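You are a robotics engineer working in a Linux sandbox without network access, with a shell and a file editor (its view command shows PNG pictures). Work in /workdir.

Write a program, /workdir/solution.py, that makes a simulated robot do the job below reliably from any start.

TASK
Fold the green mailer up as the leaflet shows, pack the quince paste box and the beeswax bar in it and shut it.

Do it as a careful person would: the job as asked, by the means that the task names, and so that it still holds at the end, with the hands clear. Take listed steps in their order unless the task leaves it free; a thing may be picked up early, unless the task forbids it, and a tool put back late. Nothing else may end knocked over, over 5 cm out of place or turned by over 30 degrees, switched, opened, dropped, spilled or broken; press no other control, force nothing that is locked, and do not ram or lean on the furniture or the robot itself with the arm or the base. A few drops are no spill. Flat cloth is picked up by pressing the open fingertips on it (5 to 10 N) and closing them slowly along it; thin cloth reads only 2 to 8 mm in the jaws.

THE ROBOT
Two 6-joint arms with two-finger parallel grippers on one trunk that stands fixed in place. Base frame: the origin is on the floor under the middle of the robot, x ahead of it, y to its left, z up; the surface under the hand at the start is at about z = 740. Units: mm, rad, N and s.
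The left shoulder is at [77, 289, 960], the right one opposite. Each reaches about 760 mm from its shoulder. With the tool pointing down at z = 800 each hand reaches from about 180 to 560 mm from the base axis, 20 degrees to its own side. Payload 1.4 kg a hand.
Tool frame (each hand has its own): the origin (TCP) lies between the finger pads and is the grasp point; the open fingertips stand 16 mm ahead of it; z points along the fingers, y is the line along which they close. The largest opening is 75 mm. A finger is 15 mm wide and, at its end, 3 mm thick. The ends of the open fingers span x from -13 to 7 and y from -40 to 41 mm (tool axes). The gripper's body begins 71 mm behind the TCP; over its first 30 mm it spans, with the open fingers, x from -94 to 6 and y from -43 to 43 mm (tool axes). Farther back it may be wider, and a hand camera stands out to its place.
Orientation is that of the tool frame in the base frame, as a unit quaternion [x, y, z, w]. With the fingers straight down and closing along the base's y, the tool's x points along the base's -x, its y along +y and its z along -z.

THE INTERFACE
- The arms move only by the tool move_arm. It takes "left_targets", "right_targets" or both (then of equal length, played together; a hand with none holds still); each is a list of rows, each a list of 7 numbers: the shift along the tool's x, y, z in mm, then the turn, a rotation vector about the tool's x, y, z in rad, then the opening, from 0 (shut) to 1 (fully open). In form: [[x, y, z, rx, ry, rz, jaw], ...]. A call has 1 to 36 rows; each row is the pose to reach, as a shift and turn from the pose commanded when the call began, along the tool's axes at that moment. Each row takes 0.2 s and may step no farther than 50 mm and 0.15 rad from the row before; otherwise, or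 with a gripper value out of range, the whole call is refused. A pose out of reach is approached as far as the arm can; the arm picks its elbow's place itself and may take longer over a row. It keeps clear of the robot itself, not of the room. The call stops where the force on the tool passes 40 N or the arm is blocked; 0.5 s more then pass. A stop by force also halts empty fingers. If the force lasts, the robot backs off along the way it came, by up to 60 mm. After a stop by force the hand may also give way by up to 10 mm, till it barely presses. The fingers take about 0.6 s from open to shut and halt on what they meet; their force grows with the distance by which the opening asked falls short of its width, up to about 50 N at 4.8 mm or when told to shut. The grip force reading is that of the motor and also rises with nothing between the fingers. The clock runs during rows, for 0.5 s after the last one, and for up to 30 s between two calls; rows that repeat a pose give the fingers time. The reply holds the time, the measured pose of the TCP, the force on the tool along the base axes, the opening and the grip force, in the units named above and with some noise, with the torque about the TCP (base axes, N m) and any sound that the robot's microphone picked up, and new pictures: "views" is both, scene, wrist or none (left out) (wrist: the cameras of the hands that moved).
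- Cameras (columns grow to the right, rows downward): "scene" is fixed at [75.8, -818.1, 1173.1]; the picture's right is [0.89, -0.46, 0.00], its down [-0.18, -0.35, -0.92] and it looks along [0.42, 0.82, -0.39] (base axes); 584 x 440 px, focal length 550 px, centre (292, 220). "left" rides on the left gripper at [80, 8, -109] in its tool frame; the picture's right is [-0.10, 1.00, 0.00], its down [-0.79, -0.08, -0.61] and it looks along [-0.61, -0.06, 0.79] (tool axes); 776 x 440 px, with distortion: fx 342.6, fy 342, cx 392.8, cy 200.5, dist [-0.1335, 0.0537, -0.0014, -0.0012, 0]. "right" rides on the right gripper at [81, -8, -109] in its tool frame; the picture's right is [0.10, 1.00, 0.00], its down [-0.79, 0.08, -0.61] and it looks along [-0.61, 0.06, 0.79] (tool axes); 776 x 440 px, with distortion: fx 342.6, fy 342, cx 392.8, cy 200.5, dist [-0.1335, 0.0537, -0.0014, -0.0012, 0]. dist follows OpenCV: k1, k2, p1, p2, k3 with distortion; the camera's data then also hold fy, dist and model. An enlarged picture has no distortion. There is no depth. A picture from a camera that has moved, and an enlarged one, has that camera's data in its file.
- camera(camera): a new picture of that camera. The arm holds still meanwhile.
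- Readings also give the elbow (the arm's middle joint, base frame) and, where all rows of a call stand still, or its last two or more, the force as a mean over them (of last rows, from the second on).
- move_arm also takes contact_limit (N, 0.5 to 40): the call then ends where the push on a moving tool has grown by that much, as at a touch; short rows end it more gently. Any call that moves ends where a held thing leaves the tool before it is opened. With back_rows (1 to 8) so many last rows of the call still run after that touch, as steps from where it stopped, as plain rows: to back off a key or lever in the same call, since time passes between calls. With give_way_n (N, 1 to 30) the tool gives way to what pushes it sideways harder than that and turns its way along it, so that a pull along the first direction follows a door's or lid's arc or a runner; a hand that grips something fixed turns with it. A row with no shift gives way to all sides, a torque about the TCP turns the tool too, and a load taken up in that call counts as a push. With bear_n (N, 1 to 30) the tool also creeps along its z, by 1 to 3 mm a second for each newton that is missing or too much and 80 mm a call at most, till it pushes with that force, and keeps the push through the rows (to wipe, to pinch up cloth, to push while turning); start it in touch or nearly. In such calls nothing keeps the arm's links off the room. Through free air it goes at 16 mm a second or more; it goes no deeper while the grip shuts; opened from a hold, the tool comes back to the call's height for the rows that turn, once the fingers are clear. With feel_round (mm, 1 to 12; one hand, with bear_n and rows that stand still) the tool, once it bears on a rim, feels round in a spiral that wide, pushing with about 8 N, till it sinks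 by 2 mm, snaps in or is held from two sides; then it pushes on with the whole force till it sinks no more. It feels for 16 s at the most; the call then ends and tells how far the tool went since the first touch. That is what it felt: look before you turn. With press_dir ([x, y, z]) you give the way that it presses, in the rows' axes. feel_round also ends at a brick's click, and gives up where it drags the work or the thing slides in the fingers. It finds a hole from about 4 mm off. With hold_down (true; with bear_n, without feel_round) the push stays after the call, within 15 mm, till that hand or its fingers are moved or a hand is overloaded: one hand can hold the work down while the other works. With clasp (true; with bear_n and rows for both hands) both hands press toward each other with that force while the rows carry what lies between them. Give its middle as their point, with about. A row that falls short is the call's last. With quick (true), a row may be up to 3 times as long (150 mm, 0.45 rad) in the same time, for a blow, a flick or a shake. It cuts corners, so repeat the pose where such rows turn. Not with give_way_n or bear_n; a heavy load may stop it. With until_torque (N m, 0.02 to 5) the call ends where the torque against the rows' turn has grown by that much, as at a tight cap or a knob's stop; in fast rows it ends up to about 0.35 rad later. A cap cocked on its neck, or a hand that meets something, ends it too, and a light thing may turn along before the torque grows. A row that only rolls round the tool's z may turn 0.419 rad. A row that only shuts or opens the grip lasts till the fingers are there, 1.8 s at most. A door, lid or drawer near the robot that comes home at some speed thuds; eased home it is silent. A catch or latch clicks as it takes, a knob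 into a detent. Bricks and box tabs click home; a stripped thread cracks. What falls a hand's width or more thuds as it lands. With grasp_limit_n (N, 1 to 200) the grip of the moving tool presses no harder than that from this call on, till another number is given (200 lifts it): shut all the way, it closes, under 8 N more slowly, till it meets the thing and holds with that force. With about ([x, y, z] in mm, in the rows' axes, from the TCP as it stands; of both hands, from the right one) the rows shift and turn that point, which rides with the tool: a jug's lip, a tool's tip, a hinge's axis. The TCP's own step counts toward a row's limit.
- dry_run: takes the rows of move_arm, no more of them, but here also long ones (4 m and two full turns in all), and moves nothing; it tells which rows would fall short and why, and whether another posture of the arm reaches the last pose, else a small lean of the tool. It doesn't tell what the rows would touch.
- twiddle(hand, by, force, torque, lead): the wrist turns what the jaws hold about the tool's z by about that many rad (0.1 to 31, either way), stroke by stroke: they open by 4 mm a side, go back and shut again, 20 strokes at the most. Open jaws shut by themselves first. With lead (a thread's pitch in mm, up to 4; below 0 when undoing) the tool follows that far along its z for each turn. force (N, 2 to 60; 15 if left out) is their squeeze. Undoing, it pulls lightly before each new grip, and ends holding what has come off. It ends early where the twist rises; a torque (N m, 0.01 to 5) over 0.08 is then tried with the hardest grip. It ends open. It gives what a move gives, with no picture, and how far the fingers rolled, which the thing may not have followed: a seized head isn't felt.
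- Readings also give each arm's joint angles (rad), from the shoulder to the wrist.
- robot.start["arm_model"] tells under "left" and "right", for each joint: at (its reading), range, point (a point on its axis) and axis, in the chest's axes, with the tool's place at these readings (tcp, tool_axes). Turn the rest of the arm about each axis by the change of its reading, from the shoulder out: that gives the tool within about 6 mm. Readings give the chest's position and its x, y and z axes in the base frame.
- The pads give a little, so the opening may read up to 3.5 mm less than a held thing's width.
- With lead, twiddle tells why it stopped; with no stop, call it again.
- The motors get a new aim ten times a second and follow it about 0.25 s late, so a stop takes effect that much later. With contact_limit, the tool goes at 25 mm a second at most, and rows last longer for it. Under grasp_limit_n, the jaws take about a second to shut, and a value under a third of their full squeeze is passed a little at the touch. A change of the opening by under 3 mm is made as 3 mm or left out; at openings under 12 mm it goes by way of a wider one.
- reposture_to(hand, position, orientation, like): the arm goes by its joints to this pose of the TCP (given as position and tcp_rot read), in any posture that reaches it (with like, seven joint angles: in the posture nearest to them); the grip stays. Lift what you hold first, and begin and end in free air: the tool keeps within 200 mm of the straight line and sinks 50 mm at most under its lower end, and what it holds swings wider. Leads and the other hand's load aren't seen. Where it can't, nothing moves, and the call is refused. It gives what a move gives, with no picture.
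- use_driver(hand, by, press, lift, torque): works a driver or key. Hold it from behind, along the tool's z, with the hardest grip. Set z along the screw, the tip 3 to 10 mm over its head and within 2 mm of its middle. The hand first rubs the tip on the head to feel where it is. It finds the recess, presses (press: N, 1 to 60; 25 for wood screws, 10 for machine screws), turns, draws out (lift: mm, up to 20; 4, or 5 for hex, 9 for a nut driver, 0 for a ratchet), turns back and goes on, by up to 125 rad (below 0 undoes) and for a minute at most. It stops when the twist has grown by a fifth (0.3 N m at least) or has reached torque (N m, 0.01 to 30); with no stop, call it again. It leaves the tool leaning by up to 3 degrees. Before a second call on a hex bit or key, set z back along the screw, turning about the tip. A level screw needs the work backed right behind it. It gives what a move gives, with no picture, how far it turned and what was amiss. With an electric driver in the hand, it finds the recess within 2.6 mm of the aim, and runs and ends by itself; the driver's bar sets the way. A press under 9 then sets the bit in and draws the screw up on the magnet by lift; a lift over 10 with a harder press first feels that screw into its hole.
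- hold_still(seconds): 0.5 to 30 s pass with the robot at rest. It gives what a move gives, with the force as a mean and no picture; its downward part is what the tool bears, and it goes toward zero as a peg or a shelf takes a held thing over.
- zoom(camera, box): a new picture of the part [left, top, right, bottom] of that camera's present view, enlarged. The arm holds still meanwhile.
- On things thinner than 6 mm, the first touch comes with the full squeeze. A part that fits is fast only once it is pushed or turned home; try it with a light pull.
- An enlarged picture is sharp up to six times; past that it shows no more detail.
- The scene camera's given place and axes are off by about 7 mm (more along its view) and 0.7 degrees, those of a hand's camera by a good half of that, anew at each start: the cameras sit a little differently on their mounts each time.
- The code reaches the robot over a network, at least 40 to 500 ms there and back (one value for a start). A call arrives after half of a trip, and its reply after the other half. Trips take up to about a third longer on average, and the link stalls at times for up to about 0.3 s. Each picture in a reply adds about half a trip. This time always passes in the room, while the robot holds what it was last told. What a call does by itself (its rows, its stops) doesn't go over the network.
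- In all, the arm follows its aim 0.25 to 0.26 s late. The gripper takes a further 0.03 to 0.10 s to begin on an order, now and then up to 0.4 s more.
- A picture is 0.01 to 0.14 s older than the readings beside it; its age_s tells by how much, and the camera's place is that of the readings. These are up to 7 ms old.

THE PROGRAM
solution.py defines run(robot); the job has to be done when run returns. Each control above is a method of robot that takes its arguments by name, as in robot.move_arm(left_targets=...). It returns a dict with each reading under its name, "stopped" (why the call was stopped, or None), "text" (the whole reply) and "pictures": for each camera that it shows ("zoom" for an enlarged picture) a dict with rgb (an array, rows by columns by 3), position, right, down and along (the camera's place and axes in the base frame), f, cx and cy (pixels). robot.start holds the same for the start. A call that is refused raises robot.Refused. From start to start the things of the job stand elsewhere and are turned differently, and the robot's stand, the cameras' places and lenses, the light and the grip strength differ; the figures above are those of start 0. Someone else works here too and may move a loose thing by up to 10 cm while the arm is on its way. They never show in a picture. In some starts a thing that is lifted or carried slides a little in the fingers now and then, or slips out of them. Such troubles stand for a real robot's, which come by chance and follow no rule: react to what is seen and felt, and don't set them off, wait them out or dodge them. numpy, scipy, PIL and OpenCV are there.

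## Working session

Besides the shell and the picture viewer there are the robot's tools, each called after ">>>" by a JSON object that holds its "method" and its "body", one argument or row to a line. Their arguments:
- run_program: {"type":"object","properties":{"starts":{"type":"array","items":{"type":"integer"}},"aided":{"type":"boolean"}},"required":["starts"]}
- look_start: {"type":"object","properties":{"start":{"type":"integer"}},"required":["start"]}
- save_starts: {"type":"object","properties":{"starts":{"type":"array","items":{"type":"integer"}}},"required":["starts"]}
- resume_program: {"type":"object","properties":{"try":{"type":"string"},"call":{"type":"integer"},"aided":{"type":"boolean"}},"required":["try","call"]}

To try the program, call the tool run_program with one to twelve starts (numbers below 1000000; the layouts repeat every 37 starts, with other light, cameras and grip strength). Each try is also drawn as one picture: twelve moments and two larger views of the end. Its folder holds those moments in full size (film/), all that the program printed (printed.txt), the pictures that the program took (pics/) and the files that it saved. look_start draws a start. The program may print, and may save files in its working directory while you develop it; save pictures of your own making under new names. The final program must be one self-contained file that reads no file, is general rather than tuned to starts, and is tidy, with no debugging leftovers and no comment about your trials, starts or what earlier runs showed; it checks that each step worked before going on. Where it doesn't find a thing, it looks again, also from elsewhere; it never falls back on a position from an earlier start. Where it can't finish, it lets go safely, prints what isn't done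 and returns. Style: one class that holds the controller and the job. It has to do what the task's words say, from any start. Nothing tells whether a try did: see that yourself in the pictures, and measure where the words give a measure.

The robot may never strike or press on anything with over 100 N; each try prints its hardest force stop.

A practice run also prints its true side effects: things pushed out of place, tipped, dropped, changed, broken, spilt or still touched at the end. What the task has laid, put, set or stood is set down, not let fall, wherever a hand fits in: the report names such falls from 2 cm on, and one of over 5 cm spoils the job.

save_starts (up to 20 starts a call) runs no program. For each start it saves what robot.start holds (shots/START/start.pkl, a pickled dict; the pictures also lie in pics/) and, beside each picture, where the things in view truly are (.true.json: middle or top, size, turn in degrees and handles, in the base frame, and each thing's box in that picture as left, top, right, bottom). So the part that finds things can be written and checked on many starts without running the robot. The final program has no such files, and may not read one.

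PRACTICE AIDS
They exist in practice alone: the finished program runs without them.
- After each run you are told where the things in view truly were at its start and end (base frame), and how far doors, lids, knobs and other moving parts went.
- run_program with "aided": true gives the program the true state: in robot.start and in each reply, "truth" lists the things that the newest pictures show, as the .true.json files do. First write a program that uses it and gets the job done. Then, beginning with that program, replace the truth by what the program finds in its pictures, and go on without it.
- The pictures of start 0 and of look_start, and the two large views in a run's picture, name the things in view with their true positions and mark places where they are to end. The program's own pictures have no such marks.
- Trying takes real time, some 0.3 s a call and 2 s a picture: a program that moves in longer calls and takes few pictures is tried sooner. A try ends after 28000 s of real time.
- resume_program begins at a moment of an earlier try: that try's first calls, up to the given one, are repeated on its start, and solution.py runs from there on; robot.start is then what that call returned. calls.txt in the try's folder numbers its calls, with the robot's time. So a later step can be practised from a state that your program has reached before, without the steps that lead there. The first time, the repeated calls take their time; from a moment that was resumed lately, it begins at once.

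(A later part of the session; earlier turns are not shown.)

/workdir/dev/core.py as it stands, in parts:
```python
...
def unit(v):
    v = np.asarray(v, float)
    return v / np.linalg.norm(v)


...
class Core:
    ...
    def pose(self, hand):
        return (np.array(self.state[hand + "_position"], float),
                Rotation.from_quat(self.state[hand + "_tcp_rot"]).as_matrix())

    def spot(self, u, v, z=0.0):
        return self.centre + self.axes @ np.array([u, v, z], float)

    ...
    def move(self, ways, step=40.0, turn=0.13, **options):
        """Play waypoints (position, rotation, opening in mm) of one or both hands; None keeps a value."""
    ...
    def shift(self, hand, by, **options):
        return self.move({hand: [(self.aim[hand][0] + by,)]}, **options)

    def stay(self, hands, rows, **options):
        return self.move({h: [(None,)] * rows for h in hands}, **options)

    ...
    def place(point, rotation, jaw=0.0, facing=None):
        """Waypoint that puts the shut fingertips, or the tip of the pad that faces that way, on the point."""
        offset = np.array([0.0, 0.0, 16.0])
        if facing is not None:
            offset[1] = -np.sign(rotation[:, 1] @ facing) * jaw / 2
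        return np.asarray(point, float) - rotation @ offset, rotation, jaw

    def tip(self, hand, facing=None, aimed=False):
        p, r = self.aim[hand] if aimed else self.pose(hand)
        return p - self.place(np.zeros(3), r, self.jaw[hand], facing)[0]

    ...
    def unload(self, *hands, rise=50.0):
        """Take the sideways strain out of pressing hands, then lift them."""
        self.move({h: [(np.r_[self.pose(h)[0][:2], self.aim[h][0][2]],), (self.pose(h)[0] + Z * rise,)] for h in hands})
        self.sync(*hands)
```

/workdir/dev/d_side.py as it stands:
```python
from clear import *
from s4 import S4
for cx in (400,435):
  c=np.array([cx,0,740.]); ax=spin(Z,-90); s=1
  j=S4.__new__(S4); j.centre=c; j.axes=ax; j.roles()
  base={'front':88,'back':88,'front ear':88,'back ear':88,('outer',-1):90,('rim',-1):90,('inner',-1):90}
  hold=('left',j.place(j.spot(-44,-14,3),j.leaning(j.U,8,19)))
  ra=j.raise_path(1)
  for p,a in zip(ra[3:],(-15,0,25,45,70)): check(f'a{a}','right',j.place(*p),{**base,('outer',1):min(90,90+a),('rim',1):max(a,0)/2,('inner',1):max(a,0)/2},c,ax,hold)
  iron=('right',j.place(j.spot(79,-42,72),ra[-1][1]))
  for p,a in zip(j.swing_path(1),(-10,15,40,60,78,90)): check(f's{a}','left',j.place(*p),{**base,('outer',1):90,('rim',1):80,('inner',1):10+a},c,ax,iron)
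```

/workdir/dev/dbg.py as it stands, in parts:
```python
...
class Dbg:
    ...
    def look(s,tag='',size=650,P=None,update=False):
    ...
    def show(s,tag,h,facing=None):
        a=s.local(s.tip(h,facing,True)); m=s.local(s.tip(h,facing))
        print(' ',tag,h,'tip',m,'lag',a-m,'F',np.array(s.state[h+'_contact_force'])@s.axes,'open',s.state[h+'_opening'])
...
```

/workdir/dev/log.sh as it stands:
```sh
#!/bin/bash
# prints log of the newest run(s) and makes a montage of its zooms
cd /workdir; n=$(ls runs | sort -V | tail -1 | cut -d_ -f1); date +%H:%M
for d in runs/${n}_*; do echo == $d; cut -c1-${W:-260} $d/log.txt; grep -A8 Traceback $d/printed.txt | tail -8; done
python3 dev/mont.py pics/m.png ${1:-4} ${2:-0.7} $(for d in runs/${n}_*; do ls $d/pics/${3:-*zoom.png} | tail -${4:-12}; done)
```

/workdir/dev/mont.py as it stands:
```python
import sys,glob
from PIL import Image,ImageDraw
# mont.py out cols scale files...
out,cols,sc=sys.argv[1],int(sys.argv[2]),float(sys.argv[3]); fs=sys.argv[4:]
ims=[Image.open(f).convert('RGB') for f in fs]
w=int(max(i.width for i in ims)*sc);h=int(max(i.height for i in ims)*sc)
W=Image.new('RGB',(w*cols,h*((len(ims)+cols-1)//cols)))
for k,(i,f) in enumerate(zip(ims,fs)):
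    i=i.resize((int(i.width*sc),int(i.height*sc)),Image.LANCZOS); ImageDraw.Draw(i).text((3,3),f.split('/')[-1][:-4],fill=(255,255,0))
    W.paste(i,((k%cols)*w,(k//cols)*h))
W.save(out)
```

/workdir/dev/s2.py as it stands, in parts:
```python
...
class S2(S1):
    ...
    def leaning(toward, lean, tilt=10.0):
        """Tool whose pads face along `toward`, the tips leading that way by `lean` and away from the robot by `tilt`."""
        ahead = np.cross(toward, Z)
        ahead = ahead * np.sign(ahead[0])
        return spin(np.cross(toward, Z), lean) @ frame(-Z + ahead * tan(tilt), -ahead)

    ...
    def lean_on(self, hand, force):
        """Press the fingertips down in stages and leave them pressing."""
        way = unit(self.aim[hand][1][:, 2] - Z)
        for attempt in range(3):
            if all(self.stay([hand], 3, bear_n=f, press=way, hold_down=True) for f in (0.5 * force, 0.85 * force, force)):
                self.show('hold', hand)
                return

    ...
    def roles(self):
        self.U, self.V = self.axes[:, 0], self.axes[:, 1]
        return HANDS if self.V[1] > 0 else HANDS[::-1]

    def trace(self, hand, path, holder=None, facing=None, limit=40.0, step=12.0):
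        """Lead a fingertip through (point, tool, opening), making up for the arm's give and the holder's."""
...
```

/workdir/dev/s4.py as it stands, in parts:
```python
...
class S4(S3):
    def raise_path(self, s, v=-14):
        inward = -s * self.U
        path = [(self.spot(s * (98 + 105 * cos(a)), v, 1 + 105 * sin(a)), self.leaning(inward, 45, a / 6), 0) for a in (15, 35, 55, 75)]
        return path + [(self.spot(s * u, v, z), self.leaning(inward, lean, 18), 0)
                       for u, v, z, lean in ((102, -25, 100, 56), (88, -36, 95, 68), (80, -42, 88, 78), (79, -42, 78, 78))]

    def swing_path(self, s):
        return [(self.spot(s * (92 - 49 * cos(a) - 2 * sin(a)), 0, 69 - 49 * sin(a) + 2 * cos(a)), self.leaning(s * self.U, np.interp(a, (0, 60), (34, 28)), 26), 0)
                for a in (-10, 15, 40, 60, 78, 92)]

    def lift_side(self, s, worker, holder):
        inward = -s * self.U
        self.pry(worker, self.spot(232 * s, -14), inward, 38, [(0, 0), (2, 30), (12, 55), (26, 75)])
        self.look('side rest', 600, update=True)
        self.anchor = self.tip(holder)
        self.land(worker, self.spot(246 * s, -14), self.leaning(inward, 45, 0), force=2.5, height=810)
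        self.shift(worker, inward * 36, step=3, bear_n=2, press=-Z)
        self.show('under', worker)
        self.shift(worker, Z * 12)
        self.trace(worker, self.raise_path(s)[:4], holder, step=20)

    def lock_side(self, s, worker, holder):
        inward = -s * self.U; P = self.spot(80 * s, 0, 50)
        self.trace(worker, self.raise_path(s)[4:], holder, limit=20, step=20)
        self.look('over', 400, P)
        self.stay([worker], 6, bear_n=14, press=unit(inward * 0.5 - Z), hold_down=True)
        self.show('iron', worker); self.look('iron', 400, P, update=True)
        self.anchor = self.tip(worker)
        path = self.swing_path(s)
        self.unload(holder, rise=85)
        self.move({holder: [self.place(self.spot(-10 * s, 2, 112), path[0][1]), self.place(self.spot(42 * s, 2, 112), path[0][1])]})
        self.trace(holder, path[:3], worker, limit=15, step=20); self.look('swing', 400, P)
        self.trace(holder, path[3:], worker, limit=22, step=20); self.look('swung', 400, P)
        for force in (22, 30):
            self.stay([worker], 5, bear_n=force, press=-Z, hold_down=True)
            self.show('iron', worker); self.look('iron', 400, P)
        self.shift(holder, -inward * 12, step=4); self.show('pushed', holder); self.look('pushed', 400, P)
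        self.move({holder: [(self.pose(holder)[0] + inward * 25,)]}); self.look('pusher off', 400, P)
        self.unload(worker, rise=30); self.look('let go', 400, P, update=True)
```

View /workdir/pics/m.png

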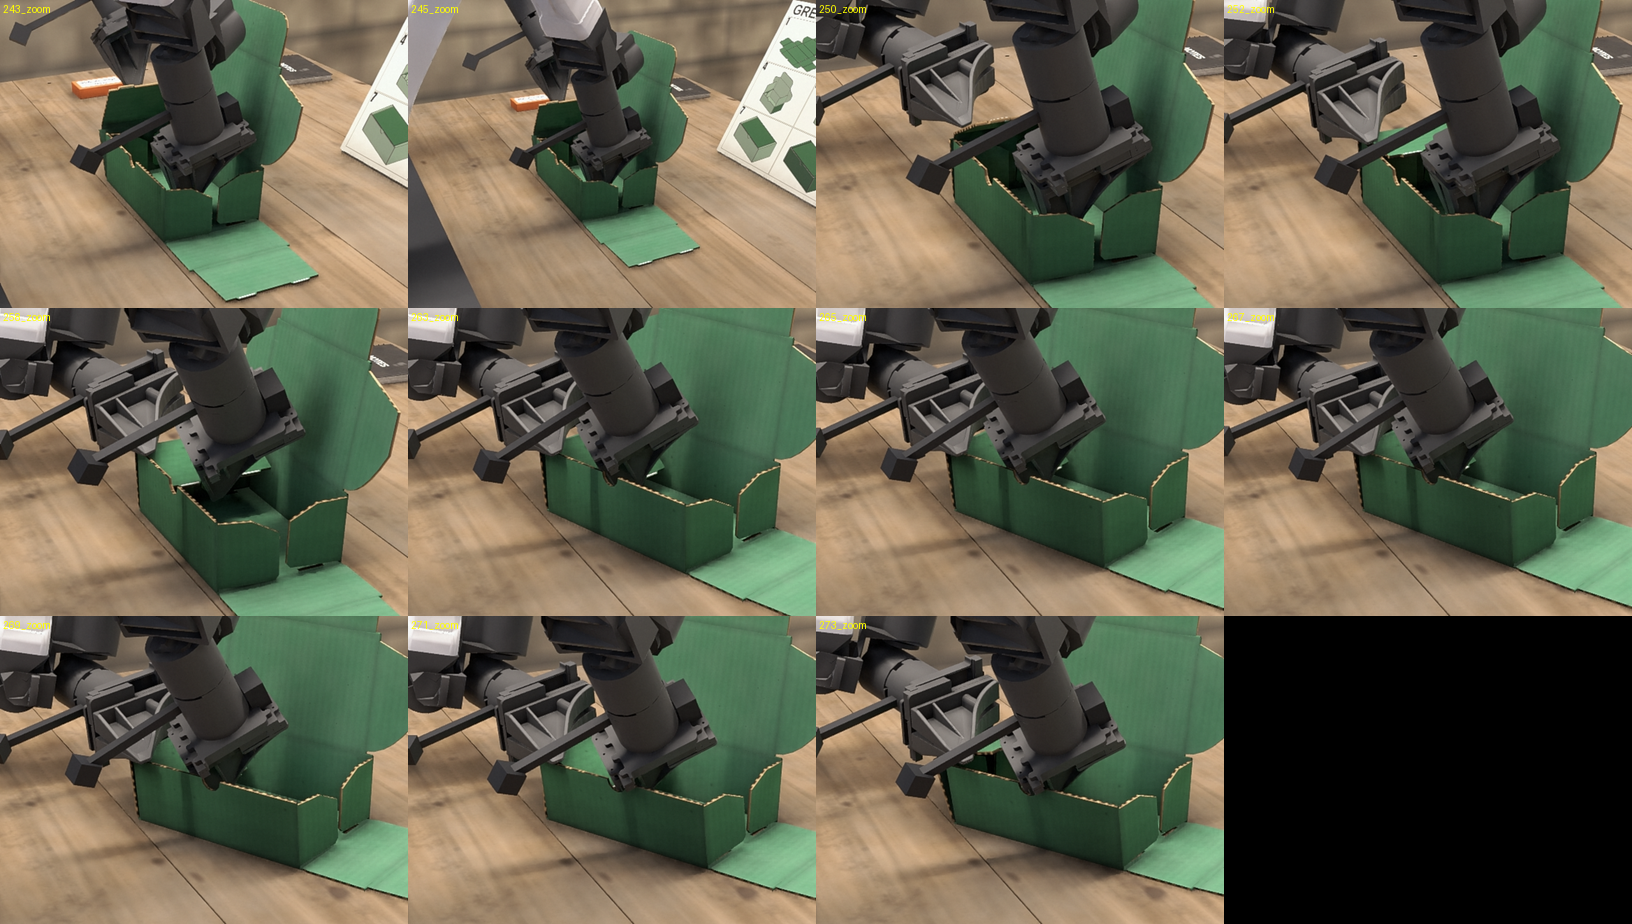

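```bash
cd /workdir; python3 - <<'E'
import re
s=open('dev/s4.py').read()
s=s.replace("((102, -25, 100, 56), (88, -36, 95, 68), (80, -42, 88, 78), (79, -42, 78, 78))","((102, -14, 100, 56), (90, -14, 93, 66), (85, -12, 84, 72), (85, -10, 76, 72))")
s=s.replace("2 * sin(a)), 0, 69 - 49 * sin(a) + 2 * cos(a)), self.leaning(s * self.U, np.interp(a, (0, 60), (34, 28)), 26), 0)","2 * sin(a)), -8, 69 - 49 * sin(a) + 2 * cos(a)), self.leaning(s * self.U, np.interp(a, (0, 60), (30, 40)), 24), 0)")
s=s.replace("self.stay([worker], 6, bear_n=14, press=unit(inward * 0.5 - Z), hold_down=True)","self.stay([worker], 5, bear_n=10, press=-Z); self.show('iron', worker)\n        self.stay([worker], 5, bear_n=20, press=-Z, hold_down=True)")
s=s.replace("self.trace(holder, path[3:], worker, limit=22, step=20); self.look('swung', 400, P)\n        for force in (22, 30):","self.stay([worker], 5, bear_n=28, press=-Z, hold_down=True); self.show('iron', worker)\n        self.trace(holder, path[3:], worker, limit=26, step=20); self.look('swung', 400, P)\n        for force in (30,):")
s=s.replace("self.spot(-10 * s, 2, 112)","self.spot(-10 * s, -8, 112)").replace("self.spot(42 * s, 2, 112)","self.spot(42 * s, -8, 112)")
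open('dev/s4.py','w').write(s)
s=open('dev/d_side.py').read().replace("j.spot(79,-42,72)","j.spot(76,-14,68)")
open('dev/d_side.py','w').write(s)
E
cd dev; python3 d_side.py
```

```text
a-15 slack 0.77 low 126 maxx 479 f1-inner+ 1@[128, -13, 111]
a0 slack 0.67 low 105 maxx 456 f1-inner+ 2@[99, -21, 101]
a25 slack 0.57 low 82 maxx 453 f2-inner+ 1@[89, -21, 89]
a45 slack 0.50 low 63 maxx 455 f2-rim+ 10; f1-inner+ 1@[82, -19, 86]
a70 slack 0.50 low 55 maxx 457 f2-outer+ 10; f2-rim+ 3@[95, -20, 74]; f2-inner+ 1@[91, -19, 74]
s-10 slack 0.63 low 122 maxx 449 f1-inner+ 2@[41, -8, 78]; f2-Of1 27; f2-Of2 29
s15 slack 0.63 low 98 maxx 449 f1-inner+ 2@[46, -14, 56]; f2-Of1 28; f2-Of2 28
s40 slack 0.63 low 72 maxx 449 f1-inner+ 1@[52, -14, 35]; f2-Of1 28; f2-Of2 28
s60 slack 0.63 low 56 maxx 449 f1-lid 14; f2-inner+ 1@[68, -8, 29]; f2-Of1 24; f2-Of2 24
s78 slack 0.63 low 50 maxx 449 body-front 14; f1-lid 13; f2-frontear+ 13; f2-inner+ 1@[82, -16, 24]; f2-Of1 14; f2-Of2 14
s90 slack 0.63 low 48 maxx 449 body-front 13; f1-lid 13; f2-frontear+ 2@[96, -14, 20]; f2-backear+ 9; f2-outer+ 2@[96, -14, 20]; f1-inner+ 1@[91, -16, 21]; f2-Of1 4@[72, -21, 64]; f2-Of2 3@[72, -21, 64]
a-15 slack 0.81 low 126 maxx 514 f1-inner+ 1@[128, -13, 111]
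a0 slack 0.70 low 105 maxx 492 f1-inner+ 2@[99, -21, 101]
a25 slack 0.56 low 82 maxx 488 f2-inner+ 1@[89, -21, 89]
a45 slack 0.49 low 63 maxx 490 f2-rim+ 10; f1-inner+ 1@[82, -19, 86]
a70 slack 0.49 low 55 maxx 492 f2-outer+ 10; f2-rim+ 3@[95, -20, 74]; f2-inner+ 1@[91, -19, 74]
s-10 slack 0.98 low 122 maxx 484 f1-inner+ 2@[41, -8, 78]; f2-Of1 27; f2-Of2 29
s15 slack 0.98 low 98 maxx 484 f1-inner+ 2@[46, -14, 56]; f2-Of1 28; f2-Of2 28
s40 slack 0.98 low 72 maxx 484 f1-inner+ 1@[52, -14, 35]; f2-Of1 28; f2-Of2 28
s60 slack 0.98 low 56 maxx 484 f1-lid 14; f2-inner+ 1@[68, -8, 29]; f2-Of1 24; f2-Of2 24
s78 slack 0.98 low 50 maxx 484 body-front 14; f1-lid 13; f2-frontear+ 13; f2-inner+ 1@[82, -16, 24]; f2-Of1 14; f2-Of2 14
s90 slack 0.98 low 48 maxx 484 body-front 13; f1-lid 13; f2-frontear+ 2@[96, -14, 20]; f2-backear+ 9; f2-outer+ 2@[96, -14, 20]; f1-inner+ 1@[91, -16, 21]; f2-Of1 4@[72, -21, 64]; f2-Of2 3@[72, -21, 64]
```

>>> {"method": "resume_program", "body": {
  "try": "041_start0",
  "call": 207,
  "aided": true
}}

```text
start 0: the program ran to its end; ended at 314 s after 29 calls; force stops 0; side effects: farm box is still touched; farm box left roll is still touched; farm box left inner is still touched; picture: runs/047_start0/film.png
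truly, at the start (base frame, mm): green mailer middle [433.0, -103.0, 741.0], turned -14.0 degrees; quince paste box middle [486.0, 309.0, 749.0], turned 53.0 degrees; green mailer inside top [434.0, -99.0, 743.0], turned -14.0 degrees; beeswax bar middle [346.0, -350.0, 749.0], turned -18.0 degrees; green mailer left lid wing middle [371.0, 101.0, 741.0], turned to 0.0 degrees (shut 90.0, open 0.0); green mailer left back ear middle [338.0, 14.0, 741.0], turned to 0.0 degrees (shut 90.0, open 0.0); green mailer left front ear middle [293.0, -161.0, 741.0], turned to -0.0 degrees (shut 90.0, open 0.0); green mailer left outer wall middle [306.0, -71.0, 741.0], turned to -0.0 degrees (shut 90.0, open 0.0); green mailer lid middle [478.0, 73.0, 741.0], turned to -0.0 degrees (shut 90.0, open 0.0); green mailer left wall top middle [272.0, -62.0, 741.0], turned to 0.0 degrees (shut 90.0, open 0.0); green mailer left inner wall middle [237.0, -53.0, 741.0], turned to 0.0 degrees (shut 90.0, open 0.0); green mailer back wall middle [456.0, -14.0, 741.0], turned to -0.0 degrees (shut 90.0, open 0.0); green mailer front wall middle [411.0, -192.0, 741.0], turned to 0.0 degrees (shut 90.0, open 0.0); green mailer tuck flap middle [499.0, 156.0, 741.0], turned to -0.0 degrees (shut 90.0, open 0.0); green mailer right lid wing middle [586.0, 45.0, 741.0], turned to 0.0 degrees (shut 90.0, open 0.0); green mailer right front ear middle [528.0, -221.0, 741.0], turned to -0.0 degrees (shut 90.0, open 0.0)
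truly, at the end (base frame, mm): green mailer middle [434.0, 0.0, 741.0], turned -90.0 degrees; quince paste box middle [488.0, 462.0, 749.0], turned 0.0 degrees; green mailer inside top [438.0, 0.0, 743.0], turned -90.0 degrees; beeswax bar middle [491.0, -454.0, 749.0], turned 1.0 degrees; green mailer left wall top middle [434.0, 94.0, 807.0], turned to 89.4 degrees (shut 90.0, open 0.0); green mailer left inner wall middle [434.0, 68.0, 784.0], turned to 44.1 degrees (shut 90.0, open 0.0); green mailer left front ear middle [402.0, 93.0, 772.0], turned to 92.5 degrees (shut 90.0, open 0.0); green mailer left outer wall middle [434.0, 98.0, 774.0], turned to 90.4 degrees (shut 90.0, open 0.0); green mailer front wall middle [376.0, 0.0, 774.0], turned to 91.1 degrees (shut 90.0, open 0.0); green mailer back wall middle [496.0, 0.0, 774.0], turned to 84.7 degrees (shut 90.0, open 0.0); green mailer left lid wing middle [511.0, 111.0, 863.0], turned to -1.0 degrees (shut 90.0, open 0.0); green mailer right front ear middle [402.0, -97.0, 772.0], turned to 85.4 degrees (shut 90.0, open 0.0); green mailer lid middle [511.0, 0.0, 862.0], turned to -6.9 degrees (shut 90.0, open 0.0); green mailer right back ear middle [470.0, -95.0, 775.0], turned to 89.2 degrees (shut 90.0, open 0.0); green mailer right outer wall middle [434.0, -131.0, 742.0], turned to 0.0 degrees (shut 90.0, open 0.0); green mailer tuck flap middle [530.0, 0.0, 947.0], turned to -1.1 degrees (shut 90.0, open 0.0)
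truly, parts that move: green mailer left lid wing turns from 90 (shut) to 0 (open) degrees: 0 at the start, -1 to 0 on the way, -1 at the end; green mailer left back ear turns from 90 (shut) to 0 (open) degrees: 0 at the start, 0 to 91.1 on the way, 90.9 at the end; green mailer left front ear turns from 90 (shut) to 0 (open) degrees: -0 at the start, -0 to 92.7 on the way, 92.5 at the end; green mailer left outer wall turns from 90 (shut) to 0 (open) degrees: -0 at the start, -0 to 90.4 on the way, 90.4 at the end; green mailer lid turns from 90 (shut) to 0 (open) degrees: -0 at the start, -7 to -0 on the way, -6.9 at the end; green mailer left wall top turns from 90 (shut) to 0 (open) degrees: 0 at the start, 0 to 92.3 on the way, 89.4 at the end; green mailer left inner wall turns from 90 (shut) to 0 (open) degrees: 0 at the start, 0 to 71.6 on the way, 44.1 at the end; green mailer back wall turns from 90 (shut) to 0 (open) degrees: -0 at the start, -0 to 84.7 on the way, 84.7 at the end
```

```bash
cd /workdir; dev/log.sh 4 0.7
```

```text
19:01
== runs/047_start0
# start t None box [433.0, 1.0, 741.0] -90.0 0 {'liw': 35, 'rfe': 85, 'lwt': 9, 'fw': 92, 'rbe': 89, 'low': 76, 'lfe': 90, 'llw': -1, 'bw': 84, 'lbe': 87}
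    at [-101, -10, 104] err [1, 4, 4] lag [-1, -4, -4] F [-1, 1, 2] holder [45, -14, 6] [4, -4, 24]
    at [-89, -15, 93] err [1, -1, 0] lag [-2, -3, -5] F [-1, -2, 3] holder [45, -14, 6] [3, -4, 24]
    at [-83, -15, 87] err [2, -3, 3] lag [-4, -1, -8] F [-1, -1, 4] holder [45, -14, 6] [3, -5, 24]
    at [-85, -12, 80] err [0, -2, 4] lag [-4, 1, -12] F [-1, -3, 7] holder [45, -14, 6] [3, -3, 24]
# over t None box [433.0, 1.0, 741.0] -90.0 0 {'liw': 48, 'rfe': 85, 'lwt': 16, 'fw': 92, 'rbe': 89, 'low': 90, 'lfe': 90, 'llw': -1, 'bw': 84, 'lbe': 90}
  iron left tip [-84.  -11.7  74.2] lag [-5.2  0.5 -3.4] F [ 0.2 -1.3  8.3] open 0.0
  iron left tip [-81.5 -12.3  69.8] lag [-7.7  1.2 -6.6] F [-0.  -0.9 17.4] open 0.0
# iron t None box [433.0, 1.0, 741.0] -90.0 0 {'liw': 58, 'rfe': 85, 'lwt': 34, 'fw': 92, 'rbe': 89, 'low': 90, 'lfe': 90, 'llw': -1, 'bw': 84, 'lbe': 90}
    at [-43, -9, 79] err [0, 0, -1] lag [-2, -1, -3] F [0, 0, 2] holder [-80, -13, 66] [0, 0, 20]
    at [-43, -8, 59] err [-1, 0, 0] lag [-1, -1, -4] F [-1, -1, 3] holder [-80, -13, 66] [-1, -1, 20]
    at [-52, -8, 38] err [0, 0, -1] lag [-1, -1, -4] F [0, 0, 2] holder [-80, -13, 64] [-2, -2, 23]
# swing t None box [433.0, 1.0, 741.0] -90.0 0 {'liw': 42, 'rfe': 85, 'lwt': 91, 'fw': 91, 'rbe': 89, 'low': 88, 'lfe': 90, 'llw': -1, 'bw': 84, 'lbe': 89, 'l': -7}
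  iron left tip [-79.3 -14.4  62.7] lag [-9.9  3.2 -9.2] F [-0.1 -2.  27.5] open 0.0
    at [-62, -9, 27] err [1, 1, -1] lag [-3, -2, -3] F [0, 0, 2] holder [-79, -14, 63] [0, -3, 28]
    at [-77, -10, 20] err [0, 0, -1] lag [-3, -2, -2] F [4, -3, 3] holder [-79, -14, 63] [-2, -2, 27]
    at [-81, -9, 15] err [8, 1, -5] lag [-11, -4, 3] F [11, -3, 8] holder [-79, -15, 63] [-1, -2, 27]
# swung t None box [434.0, 1.0, 741.0] -90.0 0 {'liw': 71, 'rfe': 85, 'lwt': 92, 'fw': 91, 'rbe': 89, 'low': 89, 'lfe': 90, 'llw': -1, 'bw': 85, 'lbe': 90, 'l': -7}
  iron left tip [-78.9 -15.4  60.4] lag [-10.3   4.2  -9.9] F [-2.4 -3.4 28.5] open 0.0
# iron t None box [434.0, 1.0, 741.0] -90.0 0 {'liw': 71, 'rfe': 85, 'lwt': 92, 'fw': 91, 'rbe': 89, 'low': 89, 'lfe': 90, 'llw': -1, 'bw': 85, 'lbe': 90, 'l': -7}
  pushed right tip [-83.6 -10.2  13.3] lag [-21.2  -2.6   4.7] F [24.  -7.3 21.9] open 0.0
# pushed t None box [434.0, 1.0, 741.0] -90.0 0 {'liw': 72, 'rfe': 85, 'lwt': 92, 'fw': 91, 'rbe': 89, 'low': 89, 'lfe': 90, 'llw': -1, 'bw': 85, 'lbe': 89, 'l': -7}
# pusher off t None box [434.0, 1.0, 741.0] -90.0 0 {'liw': 42, 'rfe': 85, 'lwt': 92, 'fw': 91, 'rbe': 89, 'low': 90, 'lfe': 90, 'llw': -1, 'bw': 85, 'lbe': 90, 'l': -7}
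# let go t None box [434.0, 0.0, 741.0] -90.0 0 {'liw': 44, 'rfe': 85, 'lwt': 89, 'fw': 91, 'rbe': 89, 'low': 90, 'lfe': 93, 'llw': -1, 'bw': 85, 'lbe': 91, 'l': -7}
```

View /workdir/pics/m.png

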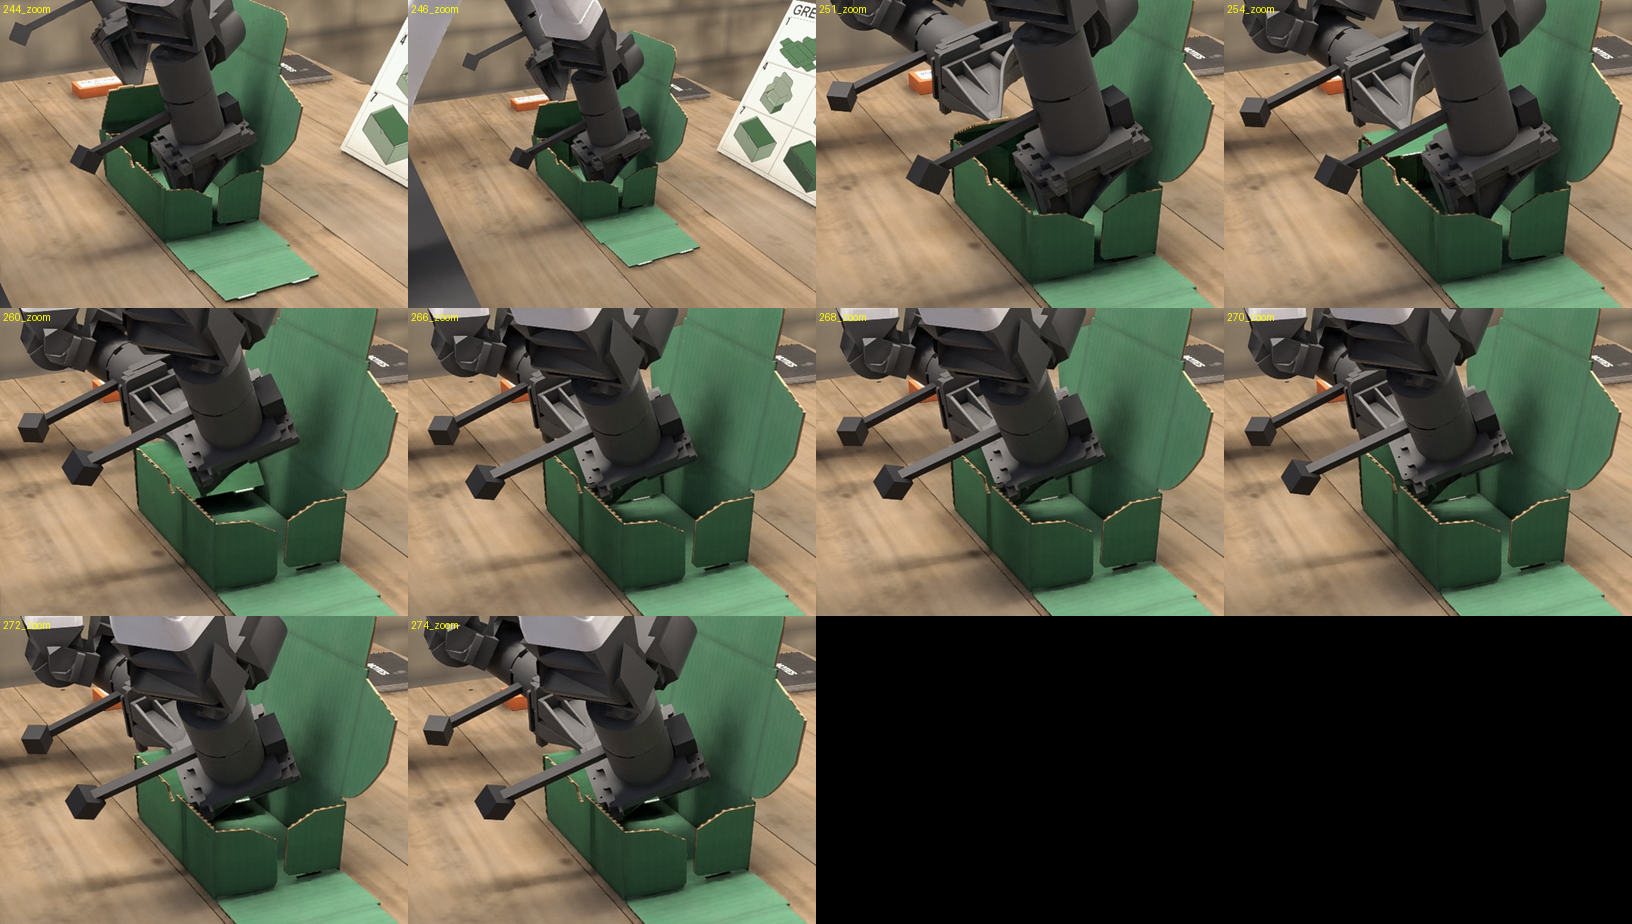

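```bash
cd /workdir; python3 - <<'E'
s=open('dev/s4.py').read()
a=s.index("        self.trace(holder, path[:3], worker")
s=s[:a]+'''        self.trace(holder, path[:4], worker, limit=15, step=20); self.look('swing', 400, P)
        self.stay([worker], 8, bear_n=7, press=-Z, hold_down=True); self.show('iron', worker); self.look('eased', 400, P)
        self.trace(holder, path[4:], worker, limit=26, step=20); self.look('swung', 400, P)
        self.shift(holder, -inward * 10, step=4); self.show('pushed', holder); self.look('pushed', 400, P)
        self.stay([worker], 6, bear_n=25, press=-Z, hold_down=True)
        self.show('iron', worker); self.look('iron', 400, P)
        self.move({holder: [(self.pose(holder)[0] + inward * 35,)]}); self.look('pusher off', 400, P)
        self.unload(worker, rise=60); self.look('let go', 400, P, update=True)
'''
a=s.index("        return [(self.spot(s * (92 - 49"); b=s.index("    def lift_side")
s=s[:a]+'''        return [(self.spot(s * (92 - r * cos(a) - 2 * sin(a)), -8, 69 - r * sin(a) + 2 * cos(a)), self.leaning(s * self.U, np.interp(a, (0, 60), (30, 38)), 24), 0)
                for a, r in ((-10, 49), (15, 49), (40, 49), (62, 47), (78, 44), (93, 42))]

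'''+s[b:]
open('dev/s4.py','w').write(s)
E
```

```text
(no output)
```

>>> {"method": "resume_program", "body": {
  "try": "041_start0",
  "call": 207,
  "aided": true
}}

```text
start 0: the program ran to its end; ended at 316 s after 30 calls; force stops 0; side effects: farm box left inner is still touched; picture: runs/048_start0/film.png
truly, at the start (base frame, mm): green mailer middle [433.0, -103.0, 741.0], turned -14.0 degrees; quince paste box middle [486.0, 309.0, 749.0], turned 53.0 degrees; green mailer inside top [434.0, -99.0, 743.0], turned -14.0 degrees; beeswax bar middle [346.0, -350.0, 749.0], turned -18.0 degrees; green mailer left lid wing middle [371.0, 101.0, 741.0], turned to 0.0 degrees (shut 90.0, open 0.0); green mailer left back ear middle [338.0, 14.0, 741.0], turned to 0.0 degrees (shut 90.0, open 0.0); green mailer left front ear middle [293.0, -161.0, 741.0], turned to -0.0 degrees (shut 90.0, open 0.0); green mailer left outer wall middle [306.0, -71.0, 741.0], turned to -0.0 degrees (shut 90.0, open 0.0); green mailer lid middle [478.0, 73.0, 741.0], turned to -0.0 degrees (shut 90.0, open 0.0); green mailer left wall top middle [272.0, -62.0, 741.0], turned to 0.0 degrees (shut 90.0, open 0.0); green mailer left inner wall middle [237.0, -53.0, 741.0], turned to 0.0 degrees (shut 90.0, open 0.0); green mailer back wall middle [456.0, -14.0, 741.0], turned to -0.0 degrees (shut 90.0, open 0.0); green mailer front wall middle [411.0, -192.0, 741.0], turned to 0.0 degrees (shut 90.0, open 0.0); green mailer tuck flap middle [499.0, 156.0, 741.0], turned to -0.0 degrees (shut 90.0, open 0.0); green mailer right lid wing middle [586.0, 45.0, 741.0], turned to 0.0 degrees (shut 90.0, open 0.0); green mailer right front ear middle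 [528.0, -221.0, 741.0], turned to -0.0 degrees (shut 90.0, open 0.0)
truly, at the end (base frame, mm): green mailer middle [440.0, 1.0, 741.0], turned -86.0 degrees; quince paste box middle [488.0, 462.0, 749.0], turned 0.0 degrees; green mailer inside top [444.0, 1.0, 743.0], turned -86.0 degrees; beeswax bar middle [491.0, -454.0, 749.0], turned 1.0 degrees; green mailer left inner wall middle [433.0, 105.0, 815.0], turned to 42.1 degrees (shut 90.0, open 0.0); green mailer front wall middle [381.0, -3.0, 774.0], turned to 91.2 degrees (shut 90.0, open 0.0); green mailer left wall top middle [431.0, 135.0, 798.0], turned to 56.4 degrees (shut 90.0, open 0.0); green mailer left front ear middle [402.0, 93.0, 772.0], turned to 90.1 degrees (shut 90.0, open 0.0); green mailer left outer wall middle [433.0, 118.0, 768.0], turned to 54.8 degrees (shut 90.0, open 0.0); green mailer left back ear middle [469.0, 100.0, 775.0], turned to 84.3 degrees (shut 90.0, open 0.0); green mailer back wall middle [502.0, 4.0, 774.0], turned to 84.8 degrees (shut 90.0, open 0.0); green mailer left lid wing middle [510.0, 116.0, 863.0], turned to -1.0 degrees (shut 90.0, open 0.0); green mailer right front ear middle [414.0, -98.0, 772.0], turned to 85.3 degrees (shut 90.0, open 0.0); green mailer lid middle [516.0, 5.0, 862.0], turned to -6.8 degrees (shut 90.0, open 0.0); green mailer right back ear middle [481.0, -92.0, 775.0], turned to 89.2 degrees (shut 90.0, open 0.0); green mailer right outer wall middle [448.0, -130.0, 742.0], turned to 0.0 degrees (shut 90.0, open 0.0)
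truly, parts that move: green mailer left lid wing turns from 90 (shut) to 0 (open) degrees: 0 at the start, -1 to 0 on the way, -1 at the end; green mailer left back ear turns from 90 (shut) to 0 (open) degrees: 0 at the start, 0 to 90.1 on the way, 84.3 at the end; green mailer left front ear turns from 90 (shut) to 0 (open) degrees: -0 at the start, -0 to 90.1 on the way, 90.1 at the end; green mailer left outer wall turns from 90 (shut) to 0 (open) degrees: -0 at the start, -0 to 90.4 on the way, 54.8 at the end; green mailer lid turns from 90 (shut) to 0 (open) degrees: -0 at the start, -7 to -0 on the way, -6.8 at the end; green mailer left wall top turns from 90 (shut) to 0 (open) degrees: 0 at the start, 0 to 93.1 on the way, 56.4 at the end; green mailer left inner wall turns from 90 (shut) to 0 (open) degrees: 0 at the start, 0 to 74.8 on the way, 42.1 at the end; green mailer back wall turns from 90 (shut) to 0 (open) degrees: -0 at the start, -0 to 84.9 on the way, 84.8 at the end
```

```bash
cd /workdir; dev/log.sh 4 0.7
```

```text
19:03
== runs/048_start0
# start t None box [433.0, 1.0, 741.0] -90.0 0 {'liw': 35, 'rfe': 85, 'lwt': 9, 'fw': 92, 'rbe': 89, 'low': 76, 'lfe': 90, 'llw': -1, 'bw': 84, 'lbe': 87}
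    at [-101, -10, 104] err [1, 4, 4] lag [-1, -4, -4] F [-1, 1, 2] holder [45, -14, 6] [4, -4, 24]
    at [-90, -15, 94] err [0, -1, 1] lag [-2, -3, -5] F [-1, 0, 4] holder [45, -14, 6] [3, -4, 24]
    at [-83, -14, 87] err [2, -2, 3] lag [-4, -1, -8] F [0, -1, 4] holder [45, -14, 6] [3, -5, 24]
    at [-85, -12, 80] err [0, -2, 4] lag [-5, 1, -13] F [-2, 0, 6] holder [45, -14, 6] [4, -5, 24]
# over t None box [433.0, 1.0, 741.0] -90.0 0 {'liw': 47, 'rfe': 85, 'lwt': 16, 'fw': 92, 'rbe': 89, 'low': 90, 'lfe': 90, 'llw': -1, 'bw': 84, 'lbe': 90}
  iron left tip [-84.1 -11.6  74.9] lag [-5.4  0.4 -3.4] F [-1.1 -1.2  8.4] open 0.0
  iron left tip [-81.4 -11.7  68.8] lag [-8.1  0.5 -6.5] F [ 0.8 -0.5 15.9] open 0.0
# iron t None box [433.0, 1.0, 741.0] -90.0 0 {'liw': 45, 'rfe': 85, 'lwt': 48, 'fw': 92, 'rbe': 89, 'low': 90, 'lfe': 90, 'llw': -1, 'bw': 84, 'lbe': 90}
    at [-43, -9, 79] err [0, 0, -1] lag [-1, 0, -3] F [2, -3, 2] holder [-81, -12, 66] [-1, -1, 20]
    at [-44, -8, 59] err [-1, 1, 1] lag [-1, -1, -4] F [-1, -1, 4] holder [-80, -13, 66] [-1, -2, 22]
    at [-52, -9, 39] err [1, 0, 0] lag [-1, -1, -4] F [0, 0, 2] holder [-80, -13, 64] [-1, -2, 22]
    at [-65, -9, 26] err [2, -1, -3] lag [-3, 0, -2] F [3, -3, 3] holder [-80, -13, 64] [1, -2, 22]
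# swing t None box [433.0, 1.0, 742.0] -90.0 0 {'liw': 58, 'rfe': 85, 'lwt': 92, 'fw': 91, 'rbe': 89, 'low': 89, 'lfe': 90, 'llw': -1, 'bw': 84, 'lbe': 90, 'l': -7}
  iron left tip [-81.8 -11.8  65.1] lag [-7.7  0.6 -3.1] F [ 0.8  2.2 10.6] open 0.0
# eased t None box [433.0, 1.0, 742.0] -90.0 1 {'liw': 57, 'rfe': 85, 'lwt': 92, 'fw': 91, 'rbe': 89, 'low': 89, 'lfe': 90, 'llw': -1, 'bw': 85, 'lbe': 90, 'l': -7}
    at [-81, -7, 25] err [1, 1, -1] lag [-4, -1, 0] F [4, -3, 1] holder [-82, -12, 65] [1, 1, 10]
    at [-85, -6, 22] err [7, 3, -4] lag [-12, -4, 4] F [9, -1, 5] holder [-82, -12, 65] [0, 0, 10]
# swung t None box [437.0, 4.0, 741.0] -88.0 0 {'liw': 70, 'rfe': 85, 'lwt': 93, 'fw': 91, 'rbe': 89, 'low': 89, 'lfe': 90, 'llw': -1, 'bw': 85, 'lbe': 90, 'l': -7}
  pushed right tip [-86.9  -3.7  19.2] lag [-20.1  -5.8   7.7] F [13.2 -2.5  7.4] open 0.0
# pushed t None box [439.0, 6.0, 741.0] -87.0 0 {'liw': 70, 'rfe': 85, 'lwt': 93, 'fw': 91, 'rbe': 89, 'low': 89, 'lfe': 90, 'llw': -1, 'bw': 85, 'lbe': 89, 'l': -7}
  iron left tip [-81.3 -12.8  63.4] lag [-8.2  1.6 -8.2] F [-5.  -2.9 26.1] open 0.0
# iron t None box [439.0, 6.0, 741.0] -87.0 0 {'liw': 75, 'rfe': 85, 'lwt': 88, 'fw': 91, 'rbe': 89, 'low': 90, 'lfe': 90, 'llw': -1, 'bw': 85, 'lbe': 90, 'l': -7}
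# pusher off t None box [439.0, 6.0, 741.0] -87.0 0 {'liw': 75, 'rfe': 85, 'lwt': 88, 'fw': 91, 'rbe': 89, 'low': 90, 'lfe': 90, 'llw': -1, 'bw': 85, 'lbe': 90, 'l': -7}
# let go t None box [440.0, 1.0, 741.0] -86.0 0 {'liw': 42, 'rfe': 85, 'lwt': 56, 'fw': 91, 'rbe': 89, 'low': 55, 'lfe': 90, 'llw': -1, 'bw': 85, 'lbe': 84, 'l': -7}
```

```bash
cd /workdir; tail -22 runs/048_start0/calls.txt | cut -c1-150; grep -n "" runs/041_start0/log.txt | tail -22 | cut -c1-220
```

```text
216 297.7 s move_arm
217 297.8 s zoom
218 299.4 s move_arm
219 301.2 s move_arm
220 302.2 s move_arm
221 303.4 s move_arm
222 304.5 s move_arm
223 305.3 s move_arm
224 305.4 s zoom
225 307.7 s move_arm
226 307.8 s zoom
227 308.6 s move_arm
228 309.6 s move_arm
229 309.7 s zoom
230 311.0 s move_arm
231 311.1 s zoom
232 313.0 s move_arm
233 313.1 s zoom
234 314.1 s move_arm
235 314.2 s zoom
236 315.5 s move_arm
237 315.6 s zoom
113:  under left tip [-213.4   -9.7    3. ] lag [ 3.4 -0.3 -0.4] F [-3.6  2.5  1.7] open 0.0
114:    at [-202, -10, 31] err [0, 0, 2] lag [2, -1, 0] F [-3, 4, -1] holder [44, -14, 6] [3, -4, 24]
115:    at [-186, -11, 60] err [0, -1, -2] lag [3, 0, 2] F [-2, 2, -3] holder [44, -14, 6] [3, -4, 25]
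116:    at [-159, -11, 90] err [0, -1, 1] lag [3, 1, 0] F [-2, 3, -2] holder [44, -14, 6] [3, -4, 25]
117:    at [-125, -10, 105] err [0, 0, 0] lag [3, 2, 0] F [0, 3, 0] holder [44, -14, 6] [3, -4, 24]
118:    at [-97, -10, 107] err [1, 0, -1] lag [2, 2, 1] F [-2, 2, -1] holder [44, -14, 6] [2, -4, 23]
119:# side up t None box [433.0, 1.0, 741.0] -90.0 0 {'tf': -1, 'llw': -1, 'l': -5, 'lbe': 87, 'lfe': 90, 'fw': 92, 'bw': 84, 'rfe': 85, 'low': 76, 'lwt': 9, 'rbe': 89, 'liw': 35}
120:    at [-81, -8, 113] err [3, 2, 5] lag [0, 0, -4] F [-1, -1, 2] holder [44, -14, 6] [3, -4, 24]
121:    at [-66, -9, 98] err [0, 1, 0] lag [-1, -1, -5] F [-2, 1, 3] holder [44, -14, 6] [3, -4, 24]
122:# roll t None box [433.0, 1.0, 741.0] -90.0 0 {'tf': -1, 'llw': -1, 'l': -5, 'lbe': 90, 'lfe': 90, 'fw': 92, 'bw': 84, 'rfe': 85, 'low': 90, 'lwt': 12, 'rbe': 89, 'liw': 42}
123:    at [-56, -10, 82] err [-1, 0, 0] lag [0, -1, -5] F [-2, -1, 3] holder [44, -14, 6] [3, -5, 24]
124:    at [-51, -10, 66] err [2, 0, 0] lag [-2, -1, -6] F [-2, -3, 3] holder [44, -14, 6] [3, -4, 24]
125:# roll t None box [433.0, 1.0, 741.0] -90.0 0 {'tf': -1, 'llw': -1, 'l': -5, 'lbe': 90, 'lfe': 90, 'fw': 92, 'bw': 84, 'rfe': 85, 'low': 90, 'lwt': 24, 'rbe': 89, 'liw': 76}
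126:    at [-58, -9, 48] err [0, 0, 0] lag [-2, -1, -6] F [-1, -3, 2] holder [44, -14, 6] [3, -3, 24]
127:    at [-70, -9, 32] err [0, 1, -2] lag [-2, -2, -5] F [-2, -2, 2] holder [44, -14, 6] [3, -5, 24]
128:# roll t None box [433.0, 1.0, 741.0] -90.0 0 {'tf': -1, 'llw': -1, 'l': -5, 'lbe': 90, 'lfe': 90, 'fw': 91, 'bw': 84, 'rfe': 85, 'low': 90, 'lwt': 19, 'rbe': 89, 'liw': 131}
129:  !! 297.8 ['stopped in row 1 (left hand): the held thing left the tool; the commanded pose is now the measured one']
130:    at [-82, -9, 28] err [0, 1, 0] lag [0, 0, 0] F [1, 2, 2] holder [44, -14, 6] [3, -3, 24]
131:# roll t None box [433.0, 1.0, 741.0] -90.0 0 {'tf': -1, 'llw': -1, 'l': -5, 'lbe': 90, 'lfe': 90, 'fw': 91, 'bw': 84, 'rfe': 85, 'low': 90, 'lwt': 39, 'rbe': 89, 'liw': 128}
132:  pinched left tip [-95.1  -7.9  27.8] lag [-0.9 -2.1  1.2] F [ 0.6  1.  -2.1] open 8.3
133:# pinched t None box [434.0, 1.0, 741.0] -90.0 0 {'tf': -1, 'llw': -1, 'l': -5, 'lbe': 90, 'lfe': 90, 'fw': 91, 'bw': 85, 'rfe': 85, 'low': 90, 'lwt': 56, 'rbe': 89, 'liw': 124}
134:# let go t None box [434.0, 1.0, 741.0] -90.0 0 {'tf': -1, 'llw': -1, 'l': -5, 'lbe': 84, 'lfe': 89, 'fw': 91, 'bw': 85, 'rfe': 85, 'low': 51, 'lwt': 25, 'rbe': 89, 'liw': 71}
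```

```bash
cd /workdir; cat >> dev/s4.py <<'E'

    def roll_side(self, s, worker, holder):
        inward = -s * self.U; P = self.spot(80 * s, 0, 50)
        path = [(self.spot(s * u, -10, z), self.leaning(inward, lean, tilt), jaw) for u, z, lean, jaw, tilt in (
            (112, 110, 42, 62, 12), (85, 94, 42, 62, 12), (64, 81, 42, 62, 12), (53, 67, 42, 62, 12), (58, 47, 28, 50, 15), (67, 30, 14, 38, 18), (76, 22, 5, 26, 18))]
        self.move({worker: [(self.pose(worker)[0] + Z * 45,), self.place(*path[0], -inward)]})
        self.look('sprung', 400, P)
        self.trace(worker, path[1:4], holder, -inward, limit=16, step=15); self.look('roll', 400, P)
        self.trace(worker, path[4:], holder, -inward, limit=16, step=15); self.look('roll', 400, P)
        self.move({worker: [self.place(self.spot(96 * s, -10, z), self.leaning(inward, 5, 18), 0) for z in (24, 26, 27, 27, 27)]}, grasp_limit_n=35)
        self.show('pinched', worker); self.look('pinched', 400, P)
        self.move({worker: [(self.pose(worker)[0], None, 40)] * 3}, grasp_limit_n=200); self.look('open', 400, P)
E
cat > solution.py <<'E'
import sys
sys.path.insert(0,'/workdir/dev')
from dbg import *
from s4 import *
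class J(Dbg,S4): pass
def run(robot):
    j=J(robot); j.look('start',update=True); j.roles(); j.jaw['left']=0; j.jaw['right']=0
    s=-1; w='left'; h='right'
    robot.hold_still(seconds=3)
    tool=j.leaning(s*j.U,8,19)
    j.move({h:[j.place(*j.swing_path(s)[2]), j.place(j.spot(-10*s,-12,45),tool), j.place(j.spot(-44*s,-14,8),tool)]}); j.look('off',400)
    j.stay([h],5,bear_n=4,press=-Z); j.lean_on(h,18); j.anchor=j.tip(h)
    j.stay([w],8,bear_n=3,press=-Z); j.show('eased',w)
    j.roll_side(s,w,h)
E
```

```text
(no output)
```

>>> {"method": "resume_program", "body": {
  "try": "048_start0",
  "call": 224,
  "aided": true
}}

```text
start 0: the program ran to its end; ended at 330 s after 24 calls; force stops 0; side effects: farm box is still touched; farm box left inner is still touched; picture: runs/049_start0/film.png
truly, at the start (base frame, mm): green mailer middle [433.0, -103.0, 741.0], turned -14.0 degrees; quince paste box middle [486.0, 309.0, 749.0], turned 53.0 degrees; green mailer inside top [434.0, -99.0, 743.0], turned -14.0 degrees; beeswax bar middle [346.0, -350.0, 749.0], turned -18.0 degrees; green mailer left lid wing middle [371.0, 101.0, 741.0], turned to 0.0 degrees (shut 90.0, open 0.0); green mailer left back ear middle [338.0, 14.0, 741.0], turned to 0.0 degrees (shut 90.0, open 0.0); green mailer left front ear middle [293.0, -161.0, 741.0], turned to -0.0 degrees (shut 90.0, open 0.0); green mailer left outer wall middle [306.0, -71.0, 741.0], turned to -0.0 degrees (shut 90.0, open 0.0); green mailer lid middle [478.0, 73.0, 741.0], turned to -0.0 degrees (shut 90.0, open 0.0); green mailer left wall top middle [272.0, -62.0, 741.0], turned to 0.0 degrees (shut 90.0, open 0.0); green mailer left inner wall middle [237.0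, -53.0, 741.0], turned to 0.0 degrees (shut 90.0, open 0.0); green mailer back wall middle [456.0, -14.0, 741.0], turned to -0.0 degrees (shut 90.0, open 0.0); green mailer front wall middle [411.0, -192.0, 741.0], turned to 0.0 degrees (shut 90.0, open 0.0); green mailer tuck flap middle [499.0, 156.0, 741.0], turned to -0.0 degrees (shut 90.0, open 0.0); green mailer right lid wing middle [586.0, 45.0, 741.0], turned to 0.0 degrees (shut 90.0, open 0.0); green mailer right front ear middle [528.0, -221.0, 741.0], turned to -0.0 degrees (shut 90.0, open 0.0)
truly, at the end (base frame, mm): green mailer middle [438.0, 8.0, 741.0], turned -90.0 degrees; quince paste box middle [488.0, 462.0, 749.0], turned 0.0 degrees; green mailer inside top [442.0, 8.0, 743.0], turned -90.0 degrees; beeswax bar middle [491.0, -454.0, 749.0], turned 1.0 degrees; green mailer left front ear middle [406.0, 102.0, 772.0], turned to 91.3 degrees (shut 90.0, open 0.0); green mailer right front ear middle [406.0, -89.0, 772.0], turned to 85.2 degrees (shut 90.0, open 0.0); green mailer left back ear middle [472.0, 103.0, 774.0], turned to 91.1 degrees (shut 90.0, open 0.0); green mailer left inner wall middle [438.0, 138.0, 746.0], turned to 81.8 degrees (shut 90.0, open 0.0); green mailer left outer wall middle [438.0, 139.0, 742.0], turned to 0.2 degrees (shut 90.0, open 0.0); green mailer front wall middle [380.0, 8.0, 774.0], turned to 92.2 degrees (shut 90.0, open 0.0); green mailer right back ear middle [472.0, -87.0, 774.0], turned to 89.0 degrees (shut 90.0, open 0.0); green mailer right outer wall middle [437.0, -123.0, 742.0], turned to 0.2 degrees (shut 90.0, open 0.0); green mailer left wall top middle [438.0, 171.0, 745.0], turned to 101.4 degrees (shut 90.0, open 0.0); green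 mailer back wall middle [498.0, 8.0, 774.0], turned to 87.0 degrees (shut 90.0, open 0.0); green mailer right wall top middle [437.0, -159.0, 742.0], turned to -0.0 degrees (shut 90.0, open 0.0); green mailer left lid wing middle [509.0, 119.0, 864.0], turned to -1.0 degrees (shut 90.0, open 0.0)
truly, parts that move: green mailer left lid wing turns from 90 (shut) to 0 (open) degrees: 0 at the start, -1 to 0 on the way, -1 at the end; green mailer left back ear turns from 90 (shut) to 0 (open) degrees: 0 at the start, 0 to 103 on the way, 91.1 at the end; green mailer left front ear turns from 90 (shut) to 0 (open) degrees: -0 at the start, -0 to 103.5 on the way, 91.3 at the end; green mailer left outer wall turns from 90 (shut) to 0 (open) degrees: -0 at the start, -0 to 90.4 on the way, 0.2 at the end; green mailer lid turns from 90 (shut) to 0 (open) degrees: -0 at the start, -7 to -0 on the way, -7 at the end; green mailer left wall top turns from 90 (shut) to 0 (open) degrees: 0 at the start, 0 to 136 on the way, 101.4 at the end; green mailer left inner wall turns from 90 (shut) to 0 (open) degrees: 0 at the start, -6.9 to 81.8 on the way, 81.8 at the end; green mailer back wall turns from 90 (shut) to 0 (open) degrees: -0 at the start, -0 to 89.4 on the way, 87 at the end
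```

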